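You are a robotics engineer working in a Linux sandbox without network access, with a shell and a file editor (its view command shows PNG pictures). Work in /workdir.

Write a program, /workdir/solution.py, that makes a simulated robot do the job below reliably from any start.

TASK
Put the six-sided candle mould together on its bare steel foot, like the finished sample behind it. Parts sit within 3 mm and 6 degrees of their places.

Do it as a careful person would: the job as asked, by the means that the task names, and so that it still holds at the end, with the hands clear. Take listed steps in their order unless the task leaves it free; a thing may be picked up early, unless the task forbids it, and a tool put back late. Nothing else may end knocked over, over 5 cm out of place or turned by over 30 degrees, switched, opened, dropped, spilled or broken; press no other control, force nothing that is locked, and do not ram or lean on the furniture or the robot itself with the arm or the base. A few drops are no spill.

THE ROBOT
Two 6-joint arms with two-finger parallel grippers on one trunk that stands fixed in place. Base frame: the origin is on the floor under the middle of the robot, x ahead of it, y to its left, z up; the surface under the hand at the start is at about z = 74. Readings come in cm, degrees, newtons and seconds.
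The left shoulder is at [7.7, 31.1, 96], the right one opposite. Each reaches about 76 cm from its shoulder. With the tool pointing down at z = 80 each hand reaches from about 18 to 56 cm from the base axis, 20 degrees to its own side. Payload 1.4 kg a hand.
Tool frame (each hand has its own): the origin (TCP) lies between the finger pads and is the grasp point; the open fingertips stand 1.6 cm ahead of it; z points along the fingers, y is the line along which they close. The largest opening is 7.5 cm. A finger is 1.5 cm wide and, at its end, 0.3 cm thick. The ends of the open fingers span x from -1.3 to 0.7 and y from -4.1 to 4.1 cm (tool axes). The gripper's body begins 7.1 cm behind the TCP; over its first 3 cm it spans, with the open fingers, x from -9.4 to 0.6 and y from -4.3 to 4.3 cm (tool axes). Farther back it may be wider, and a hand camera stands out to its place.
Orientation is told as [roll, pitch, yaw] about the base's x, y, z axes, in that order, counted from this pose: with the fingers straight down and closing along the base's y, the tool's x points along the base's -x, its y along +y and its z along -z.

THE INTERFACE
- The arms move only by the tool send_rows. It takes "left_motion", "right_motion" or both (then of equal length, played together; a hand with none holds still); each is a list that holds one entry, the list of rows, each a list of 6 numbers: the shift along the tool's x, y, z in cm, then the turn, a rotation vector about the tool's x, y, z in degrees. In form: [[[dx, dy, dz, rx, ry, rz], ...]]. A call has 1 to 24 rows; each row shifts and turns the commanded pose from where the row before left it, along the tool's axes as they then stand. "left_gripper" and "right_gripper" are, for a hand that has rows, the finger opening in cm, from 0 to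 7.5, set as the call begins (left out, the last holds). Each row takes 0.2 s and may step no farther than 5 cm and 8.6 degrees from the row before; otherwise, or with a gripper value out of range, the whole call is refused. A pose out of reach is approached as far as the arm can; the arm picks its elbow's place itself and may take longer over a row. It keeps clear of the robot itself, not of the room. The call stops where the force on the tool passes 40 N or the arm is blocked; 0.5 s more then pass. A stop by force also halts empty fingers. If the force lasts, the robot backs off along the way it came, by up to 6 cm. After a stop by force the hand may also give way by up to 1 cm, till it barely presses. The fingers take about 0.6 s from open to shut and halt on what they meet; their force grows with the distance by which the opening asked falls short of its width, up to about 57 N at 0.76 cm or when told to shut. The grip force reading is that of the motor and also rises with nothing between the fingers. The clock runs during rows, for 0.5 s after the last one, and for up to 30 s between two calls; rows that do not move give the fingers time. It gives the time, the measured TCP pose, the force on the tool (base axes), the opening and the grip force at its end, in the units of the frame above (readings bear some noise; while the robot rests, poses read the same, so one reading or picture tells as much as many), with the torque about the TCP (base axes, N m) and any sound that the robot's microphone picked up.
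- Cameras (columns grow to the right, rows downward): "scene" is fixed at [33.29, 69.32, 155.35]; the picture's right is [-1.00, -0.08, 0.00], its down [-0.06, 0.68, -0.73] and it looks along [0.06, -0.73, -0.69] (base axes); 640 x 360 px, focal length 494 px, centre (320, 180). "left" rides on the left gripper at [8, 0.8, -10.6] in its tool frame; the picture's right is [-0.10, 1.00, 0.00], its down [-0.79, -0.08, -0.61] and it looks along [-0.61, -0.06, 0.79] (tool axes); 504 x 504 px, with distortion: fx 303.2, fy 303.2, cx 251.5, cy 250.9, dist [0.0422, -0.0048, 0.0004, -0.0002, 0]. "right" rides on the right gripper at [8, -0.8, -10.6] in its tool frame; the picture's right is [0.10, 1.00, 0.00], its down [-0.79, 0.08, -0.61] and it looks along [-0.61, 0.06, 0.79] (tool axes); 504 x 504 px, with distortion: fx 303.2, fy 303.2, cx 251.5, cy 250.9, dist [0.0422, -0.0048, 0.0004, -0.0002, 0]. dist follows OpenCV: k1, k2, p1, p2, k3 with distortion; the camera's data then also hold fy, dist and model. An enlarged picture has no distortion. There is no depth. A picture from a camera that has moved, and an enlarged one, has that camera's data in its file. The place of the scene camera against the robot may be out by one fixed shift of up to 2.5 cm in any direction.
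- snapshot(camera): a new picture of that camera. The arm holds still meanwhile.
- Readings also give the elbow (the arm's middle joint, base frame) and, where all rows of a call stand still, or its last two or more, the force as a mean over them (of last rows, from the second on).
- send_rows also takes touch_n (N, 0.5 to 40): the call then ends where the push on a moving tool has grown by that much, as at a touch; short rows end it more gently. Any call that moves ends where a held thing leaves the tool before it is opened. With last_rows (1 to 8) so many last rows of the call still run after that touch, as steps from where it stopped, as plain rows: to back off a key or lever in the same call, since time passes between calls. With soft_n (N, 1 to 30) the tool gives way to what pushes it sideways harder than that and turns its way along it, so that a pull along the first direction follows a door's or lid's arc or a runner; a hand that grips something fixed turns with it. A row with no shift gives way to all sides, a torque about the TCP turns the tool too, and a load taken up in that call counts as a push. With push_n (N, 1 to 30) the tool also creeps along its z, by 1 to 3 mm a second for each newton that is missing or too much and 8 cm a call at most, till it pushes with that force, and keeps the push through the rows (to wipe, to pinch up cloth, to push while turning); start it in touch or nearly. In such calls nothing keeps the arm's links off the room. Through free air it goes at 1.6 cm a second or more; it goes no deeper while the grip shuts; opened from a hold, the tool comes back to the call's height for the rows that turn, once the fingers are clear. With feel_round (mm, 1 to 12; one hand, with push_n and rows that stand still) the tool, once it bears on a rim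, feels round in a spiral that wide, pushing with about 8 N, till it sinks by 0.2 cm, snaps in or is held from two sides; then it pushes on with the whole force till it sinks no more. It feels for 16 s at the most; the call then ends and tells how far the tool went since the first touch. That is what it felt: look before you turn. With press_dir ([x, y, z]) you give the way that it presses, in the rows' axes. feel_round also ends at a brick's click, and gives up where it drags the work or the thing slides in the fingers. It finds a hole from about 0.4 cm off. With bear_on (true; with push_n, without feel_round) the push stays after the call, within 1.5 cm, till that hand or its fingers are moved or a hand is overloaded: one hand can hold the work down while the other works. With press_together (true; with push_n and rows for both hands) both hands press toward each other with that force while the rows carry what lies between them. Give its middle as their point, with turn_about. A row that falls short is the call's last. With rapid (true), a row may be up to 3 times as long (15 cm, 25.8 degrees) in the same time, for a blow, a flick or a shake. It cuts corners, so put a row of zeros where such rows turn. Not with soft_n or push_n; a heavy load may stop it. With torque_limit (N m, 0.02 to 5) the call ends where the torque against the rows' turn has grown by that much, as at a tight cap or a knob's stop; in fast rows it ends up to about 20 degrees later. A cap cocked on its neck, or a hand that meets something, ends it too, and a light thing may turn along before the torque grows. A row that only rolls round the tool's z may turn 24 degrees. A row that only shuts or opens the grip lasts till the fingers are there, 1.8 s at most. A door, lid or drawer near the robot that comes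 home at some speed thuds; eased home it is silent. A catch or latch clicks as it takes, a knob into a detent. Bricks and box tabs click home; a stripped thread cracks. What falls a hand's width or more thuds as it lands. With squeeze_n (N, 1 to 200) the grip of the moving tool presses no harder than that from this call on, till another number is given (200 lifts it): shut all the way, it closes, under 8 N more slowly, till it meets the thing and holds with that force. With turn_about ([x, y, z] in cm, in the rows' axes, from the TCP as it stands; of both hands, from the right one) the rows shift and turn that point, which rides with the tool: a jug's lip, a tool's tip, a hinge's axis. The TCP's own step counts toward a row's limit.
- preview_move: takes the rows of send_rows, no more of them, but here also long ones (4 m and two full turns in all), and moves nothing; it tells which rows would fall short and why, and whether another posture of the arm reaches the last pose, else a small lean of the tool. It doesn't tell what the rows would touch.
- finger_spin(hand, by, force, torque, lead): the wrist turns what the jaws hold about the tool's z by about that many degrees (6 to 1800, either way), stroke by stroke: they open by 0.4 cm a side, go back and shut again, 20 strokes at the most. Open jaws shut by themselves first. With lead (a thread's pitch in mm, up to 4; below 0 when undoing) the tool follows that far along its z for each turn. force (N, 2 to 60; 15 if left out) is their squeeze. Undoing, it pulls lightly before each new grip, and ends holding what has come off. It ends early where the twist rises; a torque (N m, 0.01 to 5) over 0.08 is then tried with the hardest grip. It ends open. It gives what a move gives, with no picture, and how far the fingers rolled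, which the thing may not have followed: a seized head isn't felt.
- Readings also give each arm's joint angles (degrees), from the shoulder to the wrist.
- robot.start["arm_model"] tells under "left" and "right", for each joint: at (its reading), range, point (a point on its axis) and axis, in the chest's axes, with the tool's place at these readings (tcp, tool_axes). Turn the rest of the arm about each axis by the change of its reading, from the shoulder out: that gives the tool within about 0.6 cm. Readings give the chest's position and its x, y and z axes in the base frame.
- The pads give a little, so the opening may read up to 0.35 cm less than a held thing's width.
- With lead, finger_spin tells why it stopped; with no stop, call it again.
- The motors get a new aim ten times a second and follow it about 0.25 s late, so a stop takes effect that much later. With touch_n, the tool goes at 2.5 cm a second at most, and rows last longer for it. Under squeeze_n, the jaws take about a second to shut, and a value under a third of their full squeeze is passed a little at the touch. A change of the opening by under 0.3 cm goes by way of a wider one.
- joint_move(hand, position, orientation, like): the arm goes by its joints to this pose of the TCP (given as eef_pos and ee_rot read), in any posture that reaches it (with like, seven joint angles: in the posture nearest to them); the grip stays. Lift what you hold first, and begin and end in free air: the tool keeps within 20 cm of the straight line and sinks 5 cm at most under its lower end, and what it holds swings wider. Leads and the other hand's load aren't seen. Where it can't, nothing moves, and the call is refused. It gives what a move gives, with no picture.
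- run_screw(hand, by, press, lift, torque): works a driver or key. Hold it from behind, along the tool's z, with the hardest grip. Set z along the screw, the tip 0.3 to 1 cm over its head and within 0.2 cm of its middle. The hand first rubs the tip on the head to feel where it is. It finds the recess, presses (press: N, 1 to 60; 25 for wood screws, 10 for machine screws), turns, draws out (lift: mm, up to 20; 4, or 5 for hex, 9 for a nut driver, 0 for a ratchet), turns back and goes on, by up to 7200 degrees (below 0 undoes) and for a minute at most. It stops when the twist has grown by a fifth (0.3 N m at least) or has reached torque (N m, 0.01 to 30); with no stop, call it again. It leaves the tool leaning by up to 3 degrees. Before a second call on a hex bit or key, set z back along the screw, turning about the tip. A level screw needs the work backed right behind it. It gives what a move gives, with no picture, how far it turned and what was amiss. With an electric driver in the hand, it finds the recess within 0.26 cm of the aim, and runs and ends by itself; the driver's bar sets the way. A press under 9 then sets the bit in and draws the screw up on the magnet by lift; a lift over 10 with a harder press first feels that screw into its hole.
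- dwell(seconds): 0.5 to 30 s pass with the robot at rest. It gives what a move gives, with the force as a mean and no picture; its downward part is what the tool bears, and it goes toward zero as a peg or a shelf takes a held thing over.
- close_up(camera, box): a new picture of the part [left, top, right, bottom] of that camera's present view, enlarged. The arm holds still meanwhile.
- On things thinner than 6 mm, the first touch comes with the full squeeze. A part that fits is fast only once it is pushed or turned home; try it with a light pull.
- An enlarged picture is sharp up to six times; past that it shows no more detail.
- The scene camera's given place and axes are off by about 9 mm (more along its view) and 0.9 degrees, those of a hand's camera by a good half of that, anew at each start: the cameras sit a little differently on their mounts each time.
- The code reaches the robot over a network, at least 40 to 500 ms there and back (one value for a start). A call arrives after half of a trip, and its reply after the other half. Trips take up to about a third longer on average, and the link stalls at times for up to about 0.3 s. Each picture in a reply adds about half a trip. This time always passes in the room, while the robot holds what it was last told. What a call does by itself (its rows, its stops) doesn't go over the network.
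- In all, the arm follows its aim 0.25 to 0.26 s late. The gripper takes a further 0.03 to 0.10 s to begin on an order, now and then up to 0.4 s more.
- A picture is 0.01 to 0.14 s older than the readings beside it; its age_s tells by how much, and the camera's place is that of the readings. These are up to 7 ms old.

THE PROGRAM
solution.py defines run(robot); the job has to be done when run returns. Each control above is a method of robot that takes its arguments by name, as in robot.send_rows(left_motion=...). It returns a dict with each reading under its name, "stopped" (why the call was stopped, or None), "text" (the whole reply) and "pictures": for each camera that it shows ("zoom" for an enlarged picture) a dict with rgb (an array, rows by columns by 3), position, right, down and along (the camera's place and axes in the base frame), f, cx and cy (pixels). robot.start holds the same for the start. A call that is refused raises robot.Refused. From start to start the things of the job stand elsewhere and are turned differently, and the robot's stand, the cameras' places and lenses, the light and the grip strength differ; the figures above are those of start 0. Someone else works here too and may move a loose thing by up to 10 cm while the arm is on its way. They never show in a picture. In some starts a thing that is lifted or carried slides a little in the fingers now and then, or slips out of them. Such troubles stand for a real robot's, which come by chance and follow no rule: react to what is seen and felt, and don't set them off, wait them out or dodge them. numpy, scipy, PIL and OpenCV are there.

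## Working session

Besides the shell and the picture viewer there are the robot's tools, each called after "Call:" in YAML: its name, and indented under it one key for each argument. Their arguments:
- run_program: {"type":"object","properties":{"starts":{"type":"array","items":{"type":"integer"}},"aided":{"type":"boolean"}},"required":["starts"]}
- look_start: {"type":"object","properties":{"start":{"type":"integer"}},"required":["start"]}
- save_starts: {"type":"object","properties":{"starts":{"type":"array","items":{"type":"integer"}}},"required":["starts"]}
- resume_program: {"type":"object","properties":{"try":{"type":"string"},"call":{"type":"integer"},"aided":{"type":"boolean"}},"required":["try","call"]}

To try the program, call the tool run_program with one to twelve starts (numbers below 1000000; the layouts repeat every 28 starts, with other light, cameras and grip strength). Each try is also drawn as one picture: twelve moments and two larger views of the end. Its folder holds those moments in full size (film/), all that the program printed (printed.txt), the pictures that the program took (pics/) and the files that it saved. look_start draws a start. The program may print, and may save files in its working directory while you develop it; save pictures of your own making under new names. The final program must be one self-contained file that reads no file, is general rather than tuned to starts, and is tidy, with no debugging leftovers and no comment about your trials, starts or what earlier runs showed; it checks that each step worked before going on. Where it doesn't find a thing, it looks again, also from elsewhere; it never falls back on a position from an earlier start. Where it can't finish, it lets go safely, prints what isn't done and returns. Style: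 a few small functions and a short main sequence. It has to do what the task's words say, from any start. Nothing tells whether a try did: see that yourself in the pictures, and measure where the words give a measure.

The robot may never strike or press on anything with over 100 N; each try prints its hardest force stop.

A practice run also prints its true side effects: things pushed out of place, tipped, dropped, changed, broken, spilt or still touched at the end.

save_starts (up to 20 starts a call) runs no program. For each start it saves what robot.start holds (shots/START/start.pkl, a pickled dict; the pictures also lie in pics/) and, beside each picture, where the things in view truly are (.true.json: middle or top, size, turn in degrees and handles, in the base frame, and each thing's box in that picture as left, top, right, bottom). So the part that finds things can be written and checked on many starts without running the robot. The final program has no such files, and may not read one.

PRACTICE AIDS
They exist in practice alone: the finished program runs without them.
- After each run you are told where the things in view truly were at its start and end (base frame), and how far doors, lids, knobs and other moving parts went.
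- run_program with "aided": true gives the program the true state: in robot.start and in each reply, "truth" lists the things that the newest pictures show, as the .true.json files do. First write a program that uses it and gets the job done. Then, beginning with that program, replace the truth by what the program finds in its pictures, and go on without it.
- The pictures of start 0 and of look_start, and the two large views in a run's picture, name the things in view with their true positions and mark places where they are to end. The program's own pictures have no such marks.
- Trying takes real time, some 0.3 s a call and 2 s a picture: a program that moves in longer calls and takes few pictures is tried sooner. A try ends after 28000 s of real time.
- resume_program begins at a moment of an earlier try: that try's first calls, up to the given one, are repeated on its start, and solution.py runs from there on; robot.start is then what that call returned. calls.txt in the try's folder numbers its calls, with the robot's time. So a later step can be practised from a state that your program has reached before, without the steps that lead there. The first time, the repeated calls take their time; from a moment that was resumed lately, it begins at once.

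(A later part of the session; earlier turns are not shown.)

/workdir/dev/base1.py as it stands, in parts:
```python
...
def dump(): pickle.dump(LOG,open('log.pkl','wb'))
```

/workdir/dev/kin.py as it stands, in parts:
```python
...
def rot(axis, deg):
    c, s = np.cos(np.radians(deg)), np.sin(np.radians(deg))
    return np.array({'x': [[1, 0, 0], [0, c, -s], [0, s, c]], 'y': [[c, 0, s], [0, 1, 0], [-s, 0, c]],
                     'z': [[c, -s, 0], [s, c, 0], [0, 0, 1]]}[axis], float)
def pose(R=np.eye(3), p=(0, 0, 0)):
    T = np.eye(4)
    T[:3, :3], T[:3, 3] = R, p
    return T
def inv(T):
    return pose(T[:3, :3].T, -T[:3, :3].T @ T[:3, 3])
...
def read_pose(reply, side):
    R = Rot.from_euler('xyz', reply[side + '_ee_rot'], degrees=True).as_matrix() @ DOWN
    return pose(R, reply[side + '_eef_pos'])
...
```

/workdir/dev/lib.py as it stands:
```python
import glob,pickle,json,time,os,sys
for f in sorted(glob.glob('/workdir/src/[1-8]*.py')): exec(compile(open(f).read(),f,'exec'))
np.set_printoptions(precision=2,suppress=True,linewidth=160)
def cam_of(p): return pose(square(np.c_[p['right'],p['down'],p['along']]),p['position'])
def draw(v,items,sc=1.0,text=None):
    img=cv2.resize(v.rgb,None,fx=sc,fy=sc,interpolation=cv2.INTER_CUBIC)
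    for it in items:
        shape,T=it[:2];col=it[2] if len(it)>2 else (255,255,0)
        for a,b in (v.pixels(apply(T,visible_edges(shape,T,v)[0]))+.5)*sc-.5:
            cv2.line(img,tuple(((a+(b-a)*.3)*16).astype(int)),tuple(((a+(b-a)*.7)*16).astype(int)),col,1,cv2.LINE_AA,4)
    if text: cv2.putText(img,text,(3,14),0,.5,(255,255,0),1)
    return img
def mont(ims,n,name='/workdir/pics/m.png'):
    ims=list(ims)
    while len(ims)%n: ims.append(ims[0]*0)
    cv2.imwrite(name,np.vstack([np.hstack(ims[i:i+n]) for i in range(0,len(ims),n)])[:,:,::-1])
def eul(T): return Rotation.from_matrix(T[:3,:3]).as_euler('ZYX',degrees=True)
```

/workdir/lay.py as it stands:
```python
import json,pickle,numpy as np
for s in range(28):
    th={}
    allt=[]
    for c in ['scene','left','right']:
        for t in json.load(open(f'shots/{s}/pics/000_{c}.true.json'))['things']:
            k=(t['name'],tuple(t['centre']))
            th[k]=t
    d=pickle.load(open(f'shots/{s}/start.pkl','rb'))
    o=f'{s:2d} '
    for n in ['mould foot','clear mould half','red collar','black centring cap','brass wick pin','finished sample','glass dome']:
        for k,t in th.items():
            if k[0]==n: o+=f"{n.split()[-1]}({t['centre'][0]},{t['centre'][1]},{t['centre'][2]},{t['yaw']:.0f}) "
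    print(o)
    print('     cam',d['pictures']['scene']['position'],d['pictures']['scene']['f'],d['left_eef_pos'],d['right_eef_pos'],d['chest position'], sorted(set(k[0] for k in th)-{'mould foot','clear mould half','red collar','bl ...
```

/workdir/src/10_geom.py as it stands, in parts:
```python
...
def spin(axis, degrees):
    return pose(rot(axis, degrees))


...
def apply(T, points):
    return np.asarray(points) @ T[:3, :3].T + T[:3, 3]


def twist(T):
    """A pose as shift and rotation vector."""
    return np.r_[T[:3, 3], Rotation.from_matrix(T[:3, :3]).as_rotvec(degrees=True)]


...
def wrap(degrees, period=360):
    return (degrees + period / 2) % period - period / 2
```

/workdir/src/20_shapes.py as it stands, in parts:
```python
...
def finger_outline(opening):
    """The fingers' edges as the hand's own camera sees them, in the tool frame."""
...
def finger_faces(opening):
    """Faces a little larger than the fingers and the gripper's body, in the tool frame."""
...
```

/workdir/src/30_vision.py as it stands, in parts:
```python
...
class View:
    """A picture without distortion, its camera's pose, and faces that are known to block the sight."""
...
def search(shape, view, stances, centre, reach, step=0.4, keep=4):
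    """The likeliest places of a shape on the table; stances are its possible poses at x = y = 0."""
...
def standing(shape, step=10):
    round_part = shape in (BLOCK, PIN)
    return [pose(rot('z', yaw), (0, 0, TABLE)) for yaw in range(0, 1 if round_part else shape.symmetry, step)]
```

```bash
cd /workdir && cat solution.py | tail -32; cat dev/t_fing.py; python -c "
import pickle
L=pickle.load(open('runs/009_start0/log.pkl','rb'))
print(len(L),[ (l[0],l[1]) for l in L])
print(L[0][3]); print(L[0][4]); print({k:v for k,v in L[0][2].items() if k!='rgb'}); print({k:v for k,v in L[3][2].items() if k!='rgb'})
"; ls runs/009_start0; python lay.py | head -40
```

```text
    return p['cx']+p['f']*(d@p['right'])/z, p['cy']+p['f']*(d@p['down'])/z
def zoom(a,tag,X,rad,other=None):
    C=read_pose(a.r,a.n)@pose(np.array([[.1,1,0],[-.79,.08,-.61],[-.61,.06,.79]]).T*([[1,1,1],[1,1,1],[1,1,1]] if a.n=='right' else [[-1,1,1],[1,-1,-1],[1,1,1]]),[8,-.8 if a.n=='right' else .8,-10.6])
    Y=(np.array(X)-C[:3,3])@C[:3,:3];u,v=252+303*Y[:2]/Y[2];h=min(250,max(42,rad*303/Y[2]))
    u=np.clip(u,h,504-h);v=np.clip(v,h,504-h)
    r=a.robot.close_up(camera=a.n,box=[int(u-h),int(v-h),int(u+h),int(v+h)])
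    LOG.append((tag,a.n,r['pictures']['zoom'],{k:v for k,v in a.r.items() if k not in('pictures','text','arm_model')},r.get('truth')))
def aim(X,yaw,pitch,d,side=1.0):
    T=tool(yaw,pitch,X);return pose(T[:3,:3],np.array(X)-T[:3,:3]@[side,0,d])
def dump(): pickle.dump(LOG,open('log.pkl','wb'))
def run(robot):
    L=Arm(robot,'left');A=Arm(robot,'right')
    import json
    def wide(a,tag):
        r=robot.snapshot(camera=a.n)
        LOG.append((tag,a.n,r['pictures'][a.n],{k:v for k,v in a.r.items() if k not in('pictures','text','arm_model')},r.get('truth')))
        return r['truth']
    L.go(tool(0,12,[27,36,103]),dither=False);A.go(tool(0,12,[27,-36,103]),dither=False)
    rng=np.random.default_rng(1);F=None
    for a,s in ((L,1),(A,-1)):
        a.go(tool(-10*s,12,[28,12*s,105]),dither=False)
        for t in wide(a,'survey'):
            if t['name']=='mould foot':F=np.array(t['centre'])
        zoom(a,'foot',F,9)
        k=0
        while k<9:
            az=np.degrees(np.arctan2(F[1]-30*s,F[0]-6))
            T=aim(F,az+rng.uniform(-60,60),rng.uniform(-5,30),rng.uniform(18,28),rng.uniform(0,6))
            if not a.ok(T) or T[2,3]<92 or T[2,3]>104: continue
            a.go(T,dither=k%2==0);zoom(a,'foot',F,8.5);k+=1
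        a.go(tool(0,12,[27,36*s,103]),dither=False)
    dump()
from lib import *
from kin import read_pose
out=[];ims=[]
for s in range(28):
    d=pickle.load(open(f'/workdir/shots/{s}/start.pkl','rb'))
    for n in ('left','right'):
        p=d['pictures'][n];M=inv(read_pose(d,n))@cam_of(p)
        v=View(p,M);t=time.time();F=finger_outline(7.5)
        T,sc=fit(F,np.eye(4),[v],0.7,0.5,tries=40)
        D=twist(inv(M)@inv(T)@M);out.append(D)
        if sc<.8 or s<3: print(s,n,round(sc,2),D,twist(M),round(time.time()-t,2))
        if sc<.8 or s<2: ims.append(draw(v,[(F,T)],text=f'{s} {n}')[120:400])
print(np.mean(out,0),np.std(out,0),np.median(out,0))
mont(ims[:12],4)
22 [('survey', 'left'), ('foot', 'left'), ('foot', 'left'), ('foot', 'left'), ('foot', 'left'), ('foot', 'left'), ('foot', 'left'), ('foot', 'left'), ('foot', 'left'), ('foot', 'left'), ('foot', 'left'), ('survey', 'right'), ('foot', 'right'), ('foot', 'right'), ('foot', 'right'), ('foot', 'right'), ('foot', 'right'), ('foot', 'right'), ('foot', 'right'), ('foot', 'right'), ('foot', 'right'), ('foot', 'right')]
{'stopped': None, 'time': 7.8, 'left_eef_pos': [27.92, 12.05, 104.96], 'left_ee_rot': [-0.2, -12.1, -10.2], 'left_ft_force': [-3.3, 4.8, -4.2], 'left_moment': [-0.1, 0.01, -0.08], 'left_opening': 7.5, 'left_gripper_force': 0.1, 'left_joint angles': [38.5, 3.0, 0.0, 84.5, 81.6, 95.6, 27.8], 'left_elbow': [8.7, 27.89, 122.43], 'right_eef_pos': [27.27, -36.09, 103.1], 'right_ee_rot': [-0.5, -12.3, -0.2], 'right_ft_force': [2.4, 0.5, 1.2], 'right_moment': [-0.06, 0.0, -0.05], 'right_opening': 7.5, 'right_gripper_force': 0.0, 'right_joint angles': [-15.1, -11.5, 0.0, 102.3, 77.2, 87.3, -14.6], 'right_elbow': [2.8, -29.12, 121.9], "left joints allow a turn about the tool's z of": [150.0, -90.0], 'chest position':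 [-0.0, 0.01, 96.01], 'chest axes': [[1.0, 0.0, 0.0], [0.0, 1.0, 0.0], [0.0, 0.0, 1.0]], 'truth': [{'name': 'brass wick pin', 'centre': [60.6, -5.2, 80.7], 'size': [0.4, 0.4, 12.5], 'yaw': -117.0, 'tilt': 2, 'foot_top_z': [74.5, 87.0]}, {'name': 'clear mould half', 'centre': [44.6, 14.8, 78.2], 'size': [6.0, 2.6, 8.5], 'yaw': -85.0, 'tilt': 0, 'foot_top_z': [74.0, 82.5]}, {'name': 'clear mould half', 'centre': [51.6, 16.7, 78.2], 'size': [6.0, 2.6, 8.5], 'yaw': 137.0, 'tilt': 0, 'foot_top_z': [74.0, 82.5]}, {'name': 'red collar', 'centre': [42.7, -8.9, 74.7], 'size': [6.6, 5.7, 1.4], 'yaw': 35.0, 'tilt': 0, 'foot_top_z': [74.0, 75.4]}, {'name': 'black centring cap', 'centre': [58.2, -21.0, 74.8], 'size': [6.5, 5.6, 1.6], 'yaw': -71.0, 'tilt': 0, 'foot_top_z': [74.0, 75.6]}, {'name': 'glass dome', 'centre': [52.0, -40.0, 83.1], 'size': [11.7, 11.7, 18.3], 'yaw': -90.0, 'tilt': 0, 'foot_top_z': [74.0, 92.3]}, {'name': 'green stem holder', 'centre': [39.0, -46.0, 75.6], 'size': [9.2, 9.2, 3.2], 'yaw': -90.0, 'tilt': 0, 'foot_top_z': [74.0, 77.2]}, {'name': 'mould foot', 'centre': [50.0, 4.0, 75.4], 'size': [11.0, 11.0, 2.9], 'yaw': -90.0, 'tilt': 0, 'foot_top_z': [74.0, 76.9]}, {'name': 'walnut base', 'centre': [50.0, -60.0, 75.3], 'size': [14.4, 14.4, 2.7], 'yaw': -90.0, 'tilt': 0, 'foot_top_z': [74.0, 76.7]}]}
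[{'name': 'brass wick pin', 'centre': [60.6, -5.2, 80.7], 'size': [0.4, 0.4, 12.5], 'yaw': -117.0, 'tilt': 2, 'foot_top_z': [74.5, 87.0]}, {'name': 'clear mould half', 'centre': [44.6, 14.8, 78.2], 'size': [6.0, 2.6, 8.5], 'yaw': -85.0, 'tilt': 0, 'foot_top_z': [74.0, 82.5]}, {'name': 'clear mould half', 'centre': [51.6, 16.7, 78.2], 'size': [6.0, 2.6, 8.5], 'yaw': 137.0, 'tilt': 0, 'foot_top_z': [74.0, 82.5]}, {'name': 'red collar', 'centre': [42.7, -8.9, 74.7], 'size': [6.6, 5.7, 1.4], 'yaw': 35.0, 'tilt': 0, 'foot_top_z': [74.0, 75.4]}, {'name': 'black centring cap', 'centre': [58.2, -21.0, 74.8], 'size': [6.5, 5.6, 1.6], 'yaw': -71.0, 'tilt': 0, 'foot_top_z': [74.0, 75.6]}, {'name': 'glass dome', 'centre': [52.0, -40.0, 83.1], 'size': [11.7, 11.7, 18.3], 'yaw': -90.0, 'tilt': 0, 'foot_top_z': [74.0, 92.3]}, {'name': 'green stem holder', 'centre': [39.0, -46.0, 75.6], 'size': [9.2, 9.2, 3.2], 'yaw': -90.0, 'tilt': 0, 'foot_top_z': [74.0, 77.2]}, {'name': 'mould foot', 'centre': [50.0, 4.0, 75.4], 'size': [11.0, 11.0, 2.9], 'yaw': -90.0, 'tilt': 0, 'foot_top_z': [74.0, 76.9]}, {'name': 'walnut base', 'centre': [50.0, -60.0, 75.3], 'size': [14.4, 14.4, 2.7], 'yaw': -90.0, 'tilt': 0, 'foot_top_z': [74.0, 76.7]}]
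{'position': array([ 18.07,  14.59, 113.58]), 'right': array([0.2717, 0.9622, 0.0161]), 'down': array([ 0.6168, -0.187 ,  0.7646]), 'along': array([ 0.7387, -0.1977, -0.6443]), 'f': 303.2, 'cx': 251.5, 'cy': 250.9, 'fy': 303.2, 'dist': array([ 0.0422, -0.0048,  0.0004, -0.0002,  0.    ]), 'model': 'radial', 'age_s': 0.107}
{'position': array([ 39.65,  17.62, 102.69]), 'right': array([0.8265, 0.5611, 0.0447]), 'down': array([ 0.2415, -0.4252,  0.8723]), 'along': array([ 0.5085, -0.7102, -0.4869]), 'f': 844.4, 'cx': 264.3, 'cy': 688.3, 'age_s': 0.107}
calls.txt
film
film.png
log.pkl
pics
printed.txt
solution.py
 0 foot(50.0,4.0,75.4,-90) half(44.6,14.8,78.2,-85) half(51.6,16.7,78.2,137) collar(42.7,-8.9,74.7,35) cap(58.2,-21.0,74.8,-71) pin(60.6,-5.2,80.7,-117) sample(67.5,6.0,81.9,-90) dome(52.0,-40.0,83.1,-90) 
     cam [ 33.29  69.32 155.35] 494.5 [26.23, 46.36, 98.23] [35.09, -17.95, 95.97] [-0.0, 0.01, 96.01] []
 1 foot(50.0,-6.0,75.4,-90) half(50.6,8.1,78.2,-91) half(56.5,6.4,78.2,79) collar(38.4,-3.5,74.7,58) cap(54.5,-33.1,74.8,8) pin(51.3,-18.0,80.7,-125) dome(52.0,-50.0,83.1,-90) 
     cam [ 53.02  57.1  161.31] 494.5 [28.17, 42.92, 95.65] [31.65, -23.51, 101.62] [0.0, 0.0, 96.0] []
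 2 foot(50.0,-6.0,75.4,-90) half(47.1,12.1,78.2,-152) half(39.0,-18.7,78.2,-95) collar(52.5,-27.8,74.7,-33) cap(37.4,-4.5,74.8,41) pin(49.2,-19.0,80.7,-83) dome(52.0,-50.0,83.1,-90) 
     cam [ 53.44 -97.48 157.68] 494.5 [27.12, 4.16, 96.12] [30.57, -24.81, 99.87] [-0.0, 0.0, 95.98] []
 3 foot(45.0,4.0,75.4,-90) half(35.7,20.6,78.2,154) half(46.0,16.6,78.2,141) collar(59.1,-13.1,74.7,-22) cap(32.3,5.8,74.8,-114) pin(43.6,-7.8,80.7,-87) sample(62.5,6.0,81.9,-90) dome(47.0,-40.0,83.1,-90) 
     cam [ 44.06  86.69 155.35] 494.5 [30.18, 14.17, 100.29] [27.61, -43.87, 95.88] [-0.0, -0.0, 95.99] ['leaflet', 'walnut base']
 4 foot(40.0,-1.0,75.4,-90) half(26.1,-5.9,78.2,159) half(35.1,-15.7,78.2,-176) collar(25.2,17.6,74.7,93) cap(47.1,-23.0,74.8,-34) pin(47.6,-12.0,80.7,-82) sample(57.5,1.0,81.9,-90) dome(42.0,-45.0,83.1,-90) 
     cam [ 23.39  98.05 149.22] 494.5 [27.05, 3.48, 96.17] [32.47, -22.68, 101.26] [-0.01, -0.0, 95.99] []
 5 foot(40.0,-6.0,75.4,-90) half(39.2,6.3,78.2,-160) half(48.6,12.0,78.2,82) collar(25.1,5.0,74.7,18) cap(29.0,-19.5,74.8,-163) pin(38.4,-22.4,80.7,-69) sample(57.5,-4.0,81.9,-90) dome(42.0,-50.0,83.1,-90) 
     cam [ 51.71  77.98 181.41] 494.5 [27.79, 43.76, 95.92] [33.23, -21.47, 96.0] [-0.0, -0.0, 96.02] []
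 6 foot(55.0,-6.0,75.4,-90) half(43.4,1.3,78.2,48) half(42.0,-8.8,78.2,31) collar(54.1,-32.0,74.7,-164) cap(44.3,-26.6,74.8,55) pin(59.7,-20.7,80.7,-100) dome(57.0,-50.0,83.1,-90) 
     cam [ 41.56  45.63 138.95] 494.5 [27.28, 2.56, 96.08] [30.06, -25.54, 95.99] [-0.02, 0.0, 95.99] []
 7 foot(45.0,-6.0,75.4,-90) half(30.8,-6.3,78.2,-71) half(41.4,10.0,78.2,29) collar(43.6,-20.1,74.7,115) cap(42.3,-32.7,74.8,-49) pin(54.9,-14.5,80.7,-78) sample(62.5,-4.0,81.9,-90) dome(47.0,-50.0,83.1,-90) 
     cam [ 36.72  42.66 147.54] 494.5 [26.79, 4.89, 96.11] [36.03, -29.12, 96.01] [0.0, -0.01, 96.0] []
 8 foot(50.0,4.0,75.4,-90) half(37.8,13.4,78.2,-104) half(57.5,-6.6,78.2,178) collar(45.7,16.1,74.7,131) cap(35.5,2.4,74.8,3) pin(49.5,-9.7,80.7,-102) sample(67.5,6.0,81.9,-90) dome(52.0,-40.0,83.1,-90) 
     cam [ 55.18  43.25 146.24] 494.5 [30.25, 13.93, 96.0] [30.53, -13.39, 95.98] [-0.0, 0.0, 96.01] []
 9 foot(45.0,-1.0,75.4,-90) half(46.2,9.6,78.2,83) half(37.2,11.0,78.2,157) collar(47.2,-17.4,74.7,-91) cap(33.9,2.5,74.8,1) pin(59.4,-9.0,80.7,-87) sample(62.5,1.0,81.9,-90) dome(47.0,-45.0,83.1,-90) 
     cam [ 51.18 -75.48 166.48] 494.5 [35.52, 17.57, 96.11] [29.77, -14.87, 102.29] [-0.01, 0.01, 95.99] []
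10 foot(55.0,4.0,75.4,-90) half(43.5,20.1,78.2,-1) half(55.8,15.5,78.2,26) collar(44.7,-6.7,74.7,84) cap(46.4,-20.6,74.8,-59) pin(55.1,-8.7,80.7,-62) dome(57.0,-40.0,83.1,-90) 
     cam [ 49.95 -55.63 139.68] 404.1 [26.01, 46.36, 101.32] [30.28, -14.08, 96.02] [-0.0, -0.02, 95.98] []
11 foot(45.0,-1.0,75.4,-90) half(29.7,-20.7,78.2,64) half(39.4,15.6,78.2,-13) collar(38.4,-20.0,74.7,46) cap(29.4,-6.3,74.8,-128) pin(46.9,-14.4,80.7,-82) sample(62.5,1.0,81.9,-90) dome(47.0,-45.0,83.1,-90) 
     cam [  1.62 -90.31 150.75] 494.5 [32.07, 9.07, 96.02] [34.42, -19.47, 96.02] [-0.0, -0.0, 96.0] []
12 foot(50.0,-6.0,75.4,-90) half(39.2,12.6,78.2,102) half(53.1,6.7,78.2,-65) collar(37.0,-8.8,74.7,-177) cap(45.4,-19.9,74.8,-104) pin(55.0,-17.4,80.7,-87) 
     cam [ 59.61  62.09 150.2 ] 494.5 [27.91, 43.7, 95.88] [28.18, -17.4, 102.42] [0.01, 0.0, 96.0] []
13 foot(50.0,9.0,75.4,-90) half(52.8,27.5,78.2,66) half(42.2,29.1,78.2,63) collar(43.7,19.2,74.7,-179) cap(47.7,-6.1,74.8,129) pin(58.6,-2.9,80.7,-108) sample(67.5,11.0,81.9,-90) dome(52.0,-35.0,83.1,-90) 
     cam [ 52.19 -59.38 147.94] 494.5 [31.41, 24.23, 100.11] [29.6, -40.83, 95.63] [0.01, 0.01, 95.98] ['leaflet', 'short stem', 'walnut base']
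14 foot(50.0,9.0,75.4,-90) half(40.3,22.3,78.2,108) half(55.0,27.6,78.2,-178) collar(40.0,-7.1,74.7,141) cap(47.2,-18.2,74.8,-23) pin(59.0,-1.9,80.7,-74) sample(67.5,11.0,81.9,-90) dome(52.0,-35.0,83.1,-90) 
     cam [ 52.7  -38.04 152.66] 398.6 [32.36, 22.72, 95.98] [31.13, -11.85, 96.08] [0.0, -0.0, 96.01] []
15 foot(40.0,-6.0,75.4,-90) half(27.8,-7.4,78.2,22) half(29.8,5.7,78.2,-32) collar(42.8,-24.1,74.7,-28) cap(30.0,-22.7,74.8,58) pin(52.9,-15.9,80.7,-61) sample(57.5,-4.0,81.9,-90) dome(42.0,-50.0,83.1,-90) 
     cam [ 15.44 -71.51 130.94] 494.5 [27.38, 3.19, 96.19] [34.13, -31.97, 96.0] [-0.02, 0.0, 95.99] []
16 foot(45.0,-6.0,75.4,-90) half(43.7,10.9,78.2,-50) half(43.5,-18.4,78.2,16) collar(33.0,-15.6,74.7,-105) cap(50.5,-29.8,74.8,-107) pin(51.7,-15.6,80.7,-82) sample(62.5,-4.0,81.9,-90) dome(47.0,-50.0,83.1,-90) 
     cam [ 49.57  57.63 133.45] 494.5 [26.64, 6.05, 96.04] [32.33, -22.54, 95.95] [0.01, 0.01, 96.0] []
17 foot(50.0,9.0,75.4,-90) half(56.8,25.0,78.2,58) half(46.1,19.4,78.2,11) collar(35.7,12.2,74.7,-177) cap(48.0,-11.3,74.8,-94) pin(55.3,-6.4,80.7,-75) dome(52.0,-35.0,83.1,-90) 
     cam [ 53.65 -59.08 153.78] 494.5 [27.95, 18.81, 101.84] [28.41, -42.62, 98.6] [0.0, -0.0, 96.0] ['leaflet', 'short stem', 'walnut base']
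18 foot(50.0,-1.0,75.4,-90) half(41.5,15.9,78.2,-158) half(38.0,-6.8,78.2,-131) collar(39.8,-19.4,74.7,-45) cap(54.2,-21.7,74.8,176) pin(51.2,-14.3,80.7,-117) sample(67.5,1.0,81.9,-90) dome(52.0,-45.0,83.1,-90) 
     cam [ 43.73  48.32 149.86] 494.5 [25.94, 8.3, 101.27] [37.6, -21.55, 95.97] [-0.01, 0.01, 96.01] []
19 foot(45.0,9.0,75.4,-90) half(47.3,28.6,78.2,13) half(55.0,22.9,78.2,-15) collar(31.9,10.2,74.7,178) cap(38.8,-12.5,74.8,-106) pin(46.2,-2.5,80.7,-86) sample(62.5,11.0,81.9,-90) dome(47.0,-35.0,83.1,-90) 
     cam [ 43.82  69.5  126.37] 494.5 [31.87, 23.67, 96.0] [32.1, -8.7, 96.02] [-0.01, 0.01, 96.0] []Exception ignored on flushing sys.stdout:
BrokenPipeError: [Errno 32] Broken pipe
```

View /workdir/start0/pics/000_scene.png

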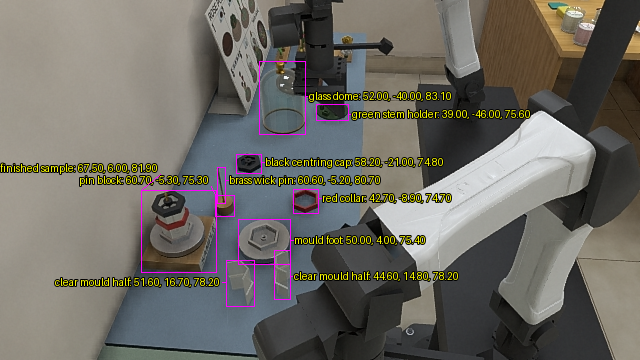

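```bash
cd /workdir/dev && cat > t_foot.py <<'E'
from lib import *
import kin
from kin import read_pose
res={};ims=[]
for s in (0,4,6,9,11,18):
    L=pickle.load(open(f'/workdir/runs/009_start{s}/log.pkl','rb'))
    d=pickle.load(open(f'/workdir/shots/{s}/start.pkl','rb'))
    F=[t for l in L for t in l[4] if t['name']=='mould foot'][0]['centre']
    Ft=pose(rot('z',-90),(F[0],F[1],74))
    for n in ('left','right'):
        p=[l for l in L if l[0]=='survey' and l[1]==n][0]
        M=inv(read_pose(p[3],n))@cam_of(p[2])
        T,sc=fit(finger_outline(7.5),np.eye(4),[View(p[2],M)],0.7,0.5,tries=40)
        Mt=inv(T)@M
        print(s,n,'mount',round(sc,2),twist(inv(M)@Mt),twist(M))
        for l in L:
            if l[0]!='foot' or l[1]!=n: continue
            E=cam_of(l[2])@inv(M)
            v=View(l[2],E@Mt,apply(E,finger_faces(7.5)))
            t=time.time()
            c=search(FOOT,v,standing(FOOT),np.array(F),4,keep=2)
            t1=time.time()
            best=max([fit(FOOT,T,[v],1.0,3,5) for _,T in c],key=lambda r:r[1]) if c else (Ft,0)
            T,sc=best
            k=round(wrap(-90-eul(T)[0])/60);T=T@spin('z',60*k)
            print('   ',round(sc,2),[round(x[0],2) for x in c],twist(pose(np.eye(3),-Ft[:3,3])@T@inv(pose(Ft[:3,:3]))),'dE',twist(inv(read_pose(l[3],n))@E),round(t1-t,2),round(time.time()-t1,2))
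            res.setdefault((s,n),[]).append((E,inv(v.camera)@T,sc,Ft,M,Mt))
            if s in(0,): ims.append(draw(v,[(FOOT,T)],0.7,text=f'{s} {n} {sc:.2f}'))
pickle.dump(res,open('foot.pkl','wb'))
mont(ims,5)
E
python t_foot.py | head -70
```

```text
0 left mount 0.62 [ 0.4   1.04 -0.73 -0.07 -0.13  0.02] [  8.11   0.72 -10.56 -28.44 -31.48  91.77]
    0.87 [np.float64(0.36), np.float64(0.25)] [-0.7   0.12  1.28 -1.55  0.05  1.37] dE [-0.   -0.   -0.    0.01 -0.    0.01] 0.31 0.14
    0.85 [np.float64(0.32), np.float64(0.25)] [-0.71  0.11  1.19 -1.87 -0.1   1.14] dE [-0.02 -0.02  0.02 -0.04  0.04 -0.01] 0.25 0.14
    0.82 [np.float64(0.35), np.float64(0.28)] [-0.16  0.35  1.27 -2.06 -0.06  1.35] dE [-0.06  0.02 -0.    0.03 -0.05  0.17] 0.26 0.14
    0.36 [np.float64(0.31), np.float64(0.22)] [  0.62  -0.82   0.7    2.05   1.65 -28.29] dE [-0.09 -0.01  0.02 -0.11  0.02 -0.03] 0.26 0.14
    0.8 [np.float64(0.35), np.float64(0.25)] [-0.85 -0.14  1.17 -1.58  0.08  1.22] dE [-0.04  0.03 -0.06 -0.05 -0.01 -0.01] 0.25 0.12
    0.83 [np.float64(0.36), np.float64(0.26)] [-0.84 -0.07  1.13 -1.9  -0.28  1.18] dE [-0.02 -0.01 -0.01 -0.02  0.02 -0.04] 0.25 0.14
    0.76 [np.float64(0.32), np.float64(0.22)] [ 0.27  0.17  1.22 -2.22 -0.11  1.54] dE [-0.12  0.01  0.03 -0.07  0.04  0.03] 0.26 0.13
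    0.83 [np.float64(0.31), np.float64(0.24)] [ 0.24  0.34  1.32 -2.38 -0.3   1.39] dE [-0.09 -0.02  0.02 -0.09  0.03 -0.02] 0.28 0.14
    0.82 [np.float64(0.39), np.float64(0.28)] [-1.35 -0.53  0.94 -1.65  0.15  1.38] dE [ 0.    0.06 -0.02 -0.01  0.02 -0.  ] 0.26 0.13
    0.86 [np.float64(0.35), np.float64(0.25)] [-1.19 -0.32  1.   -1.8  -0.28  1.3 ] dE [-0.03  0.04 -0.04  0.02  0.04  0.  ] 0.26 0.13
0 right mount 0.85 [ 0.41 -0.34 -0.39  0.02 -0.16 -0.36] [  7.96  -0.81 -10.62 -30.5  -27.78  81.1 ]
    0.79 [np.float64(0.29), np.float64(0.24)] [ 1.97  0.24  1.04 -0.19 -2.93 -0.54] dE [-0.    0.   -0.   -0.01 -0.   -0.  ] 0.27 0.12
    0.8 [np.float64(0.37), np.float64(0.26)] [ 1.49  0.7   0.62  0.22 -2.87 -1.02] dE [-0.02  0.06  0.02 -0.04  0.   -0.07] 0.26 0.12
    0.76 [np.float64(0.35), np.float64(0.28)] [ 1.38  1.01  0.97  0.43 -3.23 -0.83] dE [-0.02  0.    0.    0.09 -0.07  0.14] 0.27 0.14
    0.79 [np.float64(0.36), np.float64(0.27)] [ 1.38  0.75  0.76  0.21 -2.84 -0.93] dE [ 0.01 -0.   -0.03 -0.04 -0.06 -0.03] 0.27 0.14
    0.8 [np.float64(0.33), np.float64(0.26)] [ 1.43  0.66  0.81  0.28 -2.81 -1.18] dE [ 0.02  0.04 -0.02 -0.04  0.04 -0.03] 0.27 0.15
    0.73 [np.float64(0.36), np.float64(0.27)] [ 1.24  0.98  0.72  0.27 -2.96 -0.98] dE [ 0.01  0.02 -0.04  0.02 -0.02 -0.01] 0.27 0.14
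    0.71 [np.float64(0.32), np.float64(0.24)] [ 1.12  1.08  0.9   0.39 -3.4  -1.06] dE [ 0.    0.   -0.04 -0.07 -0.    0.03] 0.28 0.14
    0.74 [np.float64(0.31), np.float64(0.24)] [ 1.4   0.92  1.05  0.71 -3.12 -1.35] dE [-0.    0.04  0.01  0.01 -0.02  0.04] 0.27 0.13
    0.81 [np.float64(0.31), np.float64(0.25)] [ 1.28  1.13  1.29  0.96 -3.08 -0.95] dE [ 0.04 -0.04  0.01  0.23 -0.01  0.11] 0.27 0.15
    0.69 [np.float64(0.32), np.float64(0.25)] [ 1.08  0.98  0.78  0.21 -3.3  -1.02] dE [ 0.02  0.07 -0.01 -0.01  0.03 -0.  ] 0.28 0.15
4 left mount 0.98 [ 0.19 -0.11  0.96  0.12  0.14  0.48] [  7.98   0.87 -10.63 -28.39 -31.34  91.82]
    0.81 [np.float64(0.34), np.float64(0.29)] [ 1.37  0.05  0.22 -1.01 -0.8   3.37] dE [-0.   -0.   -0.01  0.02 -0.    0.01] 0.3 0.14
    0.8 [np.float64(0.31), np.float64(0.25)] [-0.05 -0.91  0.34 -1.89  0.23  3.26] dE [ 0.06 -0.01 -0.02  0.04 -0.05 -0.03] 0.28 0.15
    0.8 [np.float64(0.35), np.float64(0.27)] [-0.05 -0.49  0.18 -1.43  0.48  3.54] dE [ 0.08 -0.04 -0.    0.01 -0.01 -0.06] 0.27 0.14
    0.74 [np.float64(0.38), np.float64(0.29)] [-0.19 -0.38  0.12 -0.86 -0.19  3.51] dE [ 0.07 -0.12  0.02  0.07 -0.05 -0.03] 0.29 0.13
    0.79 [np.float64(0.36), np.float64(0.28)] [ 0.67 -0.52  0.29 -1.58 -1.25  3.3 ] dE [-0.04  0.02  0.07 -0.03 -0.03 -0.03] 0.25 0.13
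    0.83 [np.float64(0.33), np.float64(0.25)] [-0.15 -0.28  0.14 -0.8   1.04  3.1 ] dE [ 0.07 -0.11 -0.    0.11 -0.03  0.02] 0.25 0.13
    0.8 [np.float64(0.36), np.float64(0.27)] [ 0.21 -0.9   0.24 -1.62 -0.12  3.34] dE [ 0.03 -0.03  0.03  0.02 -0.04  0.01] 0.24 0.14
    0.75 [np.float64(0.35), np.float64(0.27)] [-0.16 -0.29  0.09 -0.7   0.14  3.34] dE [ 0.07 -0.11  0.03  0.06 -0.03  0.01] 0.26 0.15
    0.77 [np.float64(0.34), np.float64(0.29)] [ 0.37 -0.71  0.34 -2.02 -0.41  3.42] dE [ 0.03 -0.03  0.03  0.01 -0.03  0.  ] 0.25 0.15
    0.76 [np.float64(0.37), np.float64(0.26)] [-0.25 -0.34  0.16 -0.78  0.67  3.38] dE [ 0.08 -0.09  0.    0.07 -0.04 -0.06] 0.25 0.13
4 right mount 0.99 [ 0.01  0.07 -0.84  0.1  -0.06 -0.11] [  8.01  -0.75 -10.64 -30.53 -27.73  81.12]
    0.76 [np.float64(0.37), np.float64(0.28)] [ 0.13  0.89  0.11  0.99 -0.31  1.09] dE [ 0.01  0.03 -0.   -0.01  0.   -0.01] 0.26 0.13
    0.79 [np.float64(0.35), np.float64(0.26)] [ 0.25  0.69  0.22  0.87 -0.2   0.86] dE [-0.03 -0.01 -0.02 -0.01  0.03  0.05] 0.27 0.14
    0.8 [np.float64(0.36), np.float64(0.27)] [ 0.34  1.11  0.31  1.7  -0.6   0.81] dE [-0.07 -0.02  0.02 -0.07 -0.04  0.01] 0.26 0.13
    0.8 [np.float64(0.33), np.float64(0.25)] [ 0.27  1.1   0.31  1.71 -0.54  0.91] dE [-0.09 -0.02  0.03 -0.1  -0.01 -0.02] 0.26 0.13
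    0.66 [np.float64(0.37), np.float64(0.29)] [-0.03  1.23 -0.02  1.92 -0.1   1.24] dE [-0.07  0.03  0.   -0.03 -0.05  0.05] 0.27 0.15
    0.8 [np.float64(0.35), np.float64(0.27)] [ 0.45  1.05  0.28  1.57 -0.64  0.85] dE [-0.06  0.    0.02 -0.08 -0.04  0.02] 0.26 0.14
    0.73 [np.float64(0.4), np.float64(0.3)] [ 0.16  0.57  0.09  0.73 -0.14  0.85] dE [-0.04  0.    0.01 -0.03 -0.01  0.05] 0.28 0.14
    0.77 [np.float64(0.36), np.float64(0.27)] [ 0.31  0.74  0.19  0.95 -0.27  0.87] dE [-0.04 -0.02 -0.02  0.01  0.07  0.05] 0.28 0.14
    0.79 [np.float64(0.35), np.float64(0.26)] [ 0.42  1.01  0.28  1.45 -0.46  0.98] dE [-0.07 -0.02  0.06 -0.07 -0.03  0.06] 0.27 0.14
    0.71 [np.float64(0.41), np.float64(0.31)] [ 0.28  0.78  0.06  1.43 -0.39  1.  ] dE [-0.02  0.01  0.03 -0.04  0.07  0.05] 0.27 0.14
6 left mount 0.96 [ 0.32 -0.01  0.52 -0.09 -0.01 -0.05] [  7.96   0.66 -10.6  -28.5  -31.46  91.84]
    0.86 [np.float64(0.27), np.float64(0.23)] [-1.82  1.21 -2.31  1.33  3.49 -1.18] dE [-0.    0.   -0.   -0.   -0.01 -0.01] 0.25 0.12
    0.82 [np.float64(0.31), np.float64(0.24)] [-0.64  1.4  -0.93  1.49  2.76 -1.  ] dE [-0.01  0.09  0.05 -0.03 -0.02 -0.12] 0.25 0.14
    0.78 [np.float64(0.31), np.float64(0.23)] [-0.6   1.   -0.82  1.02  2.72 -1.05] dE [-0.06  0.08  0.03 -0.04  0.03 -0.17] 0.24 0.14
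    0.79 [np.float64(0.27), np.float64(0.19)] [-0.52  0.92 -0.92  1.14  2.65 -1.12] dE [-0.02  0.11  0.02 -0.01 -0.03 -0.14] 0.26 0.14
    0.81 [np.float64(0.31), np.float64(0.22)] [-0.6   0.74 -0.76  0.88  2.7  -1.13] dE [-0.17  0.04 -0.03 -0.04 -0.06 -0.05] 0.26 0.14
    0.8 [np.float64(0.28), np.float64(0.21)] [-0.63  0.72 -0.92  1.01  2.68 -1.24] dE [-0.06  0.02  0.05  0.01 -0.01 -0.06] 0.26 0.14
    0.78 [np.float64(0.32), np.float64(0.22)] [-0.53  0.82 -0.7   1.18  2.73 -1.3 ] dE [-0.13  0.08 -0.05  0.   -0.22 -0.09] 0.26 0.13
    0.84 [np.float64(0.28), np.float64(0.21)] [-0.54  1.48 -0.84  1.75  2.99 -1.01] dE [-0.    0.05  0.02 -0.    0.03 -0.13] 0.28 0.14
    0.82 [np.float64(0.29), np.float64(0.22)] [-0.51  0.73 -0.71  0.79  2.65 -1.12] dE [-0.03  0.1   0.08 -0.07  0.08 -0.17] 0.26 0.15
    0.76 [np.float64(0.3), np.float64(0.23)] [-0.72  1.17 -0.97  1.36  2.63 -1.15] dE [-0.06  0.11 -0.01  0.   -0.01 -0.17] 0.26 0.14
6 right mount 0.97 [0.59 0.4  0.35 0.02 0.13 0.4 ] [  7.97  -0.79 -10.63 -30.63 -27.73  80.99]
    0.84 [np.float64(0.34), np.float64(0.26)] [-0.19  1.78 -0.1   1.43  0.21  1.43] dE [-0.    0.01 -0.01 -0.   -0.   -0.  ] 0.29 0.15
    0.83 [np.float64(0.34), np.float64(0.24)] [ 0.4   0.58  0.13  1.12 -0.54  1.43] dE [-0.    0.   -0.01 -0.02  0.    0.02] 0.28 0.14
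    0.81 [np.float64(0.35), np.float64(0.27)] [ 0.45  0.75  0.21  1.07 -0.69  1.46] dE [ 0.03 -0.09  0.03  0.03  0.1   0.04] 0.28 0.14
    0.81 [np.float64(0.33), np.float64(0.26)] [ 0.6   1.08  0.36  1.81 -1.04  1.43] dE [ 0.02 -0.03  0.05 -0.    0.07  0.01] 0.25 0.13
    0.8 [np.float64(0.32), np.float64(0.25)] [ 0.41  1.02  0.32  1.7  -0.95  1.64] dE [ 0.02 -0.03 -0.03 -0.01  0.07  0.02] 0.26 0.13
    0.82 [np.float64(0.36), np.float64(0.25)] [ 0.52  0.97  0.38  1.71 -1.16  1.66] dE [-0.01 -0.03  0.02 -0.02  0.01 -0.01] 0.25 0.12
    0.82 [np.float64(0.34), np.float64(0.25)] [ 0.47  0.99  0.41  1.58 -1.17  1.7 ] dE [ 0.02 -0.04 -0.    0.03  0.02 -0.01] 0.26 0.13
    0.81 [np.float64(0.38), np.float64(0.27)] [ 0.31  0.57  0.08  1.01 -0.03  1.46] dE [-0.02 -0.04  0.01 -0.04 -0.03  0.01] 0.26 0.14
    0.81 [np.float64(0.34), np.float64(0.28)] [ 0.46  0.7   0.27  1.29 -0.79  1.5 ] dE [-0.01 -0.09 -0.01  0.01  0.02  0.05] 0.29 0.16
    0.79 [np.float64(0.33), np.float64(0.26)] [ 0.42  0.88  0.26  1.6  -0.86  1.5 ] dE [-0.03 -0.01 -0.03  0.03 -0.03  0.02] 0.27 0.14
9 left mount 0.98 [0.04 0.14 0.49 0.1  0.03 0.2 ] [  8.04   0.74 -10.6  -28.33 -31.41  91.84]
    0.85 [np.float64(0.33), np.float64(0.28)] [-0.07 -1.06 -0.02  0.23 -0.44 -3.21] dE [-0.   -0.   -0.    0.01 -0.    0.  ] 0.27 0.14
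    0.82 [np.float64(0.34), np.float64(0.25)] [ 0.83 -0.4   0.23  0.37 -1.4  -2.73] dE [ 0.01 -0.02 -0.   -0.03 -0.02 -0.08] 0.26 0.13
    0.81 [np.float64(0.35), np.float64(0.27)] [ 0.89 -0.76  0.16 -0.56 -1.58 -2.87] dE [-0.09 -0.1  -0.02 -0.04 -0.02 -0.06] 0.26 0.13Exception ignored on flushing sys.stdout:
BrokenPipeError: [Errno 32] Broken pipe
```

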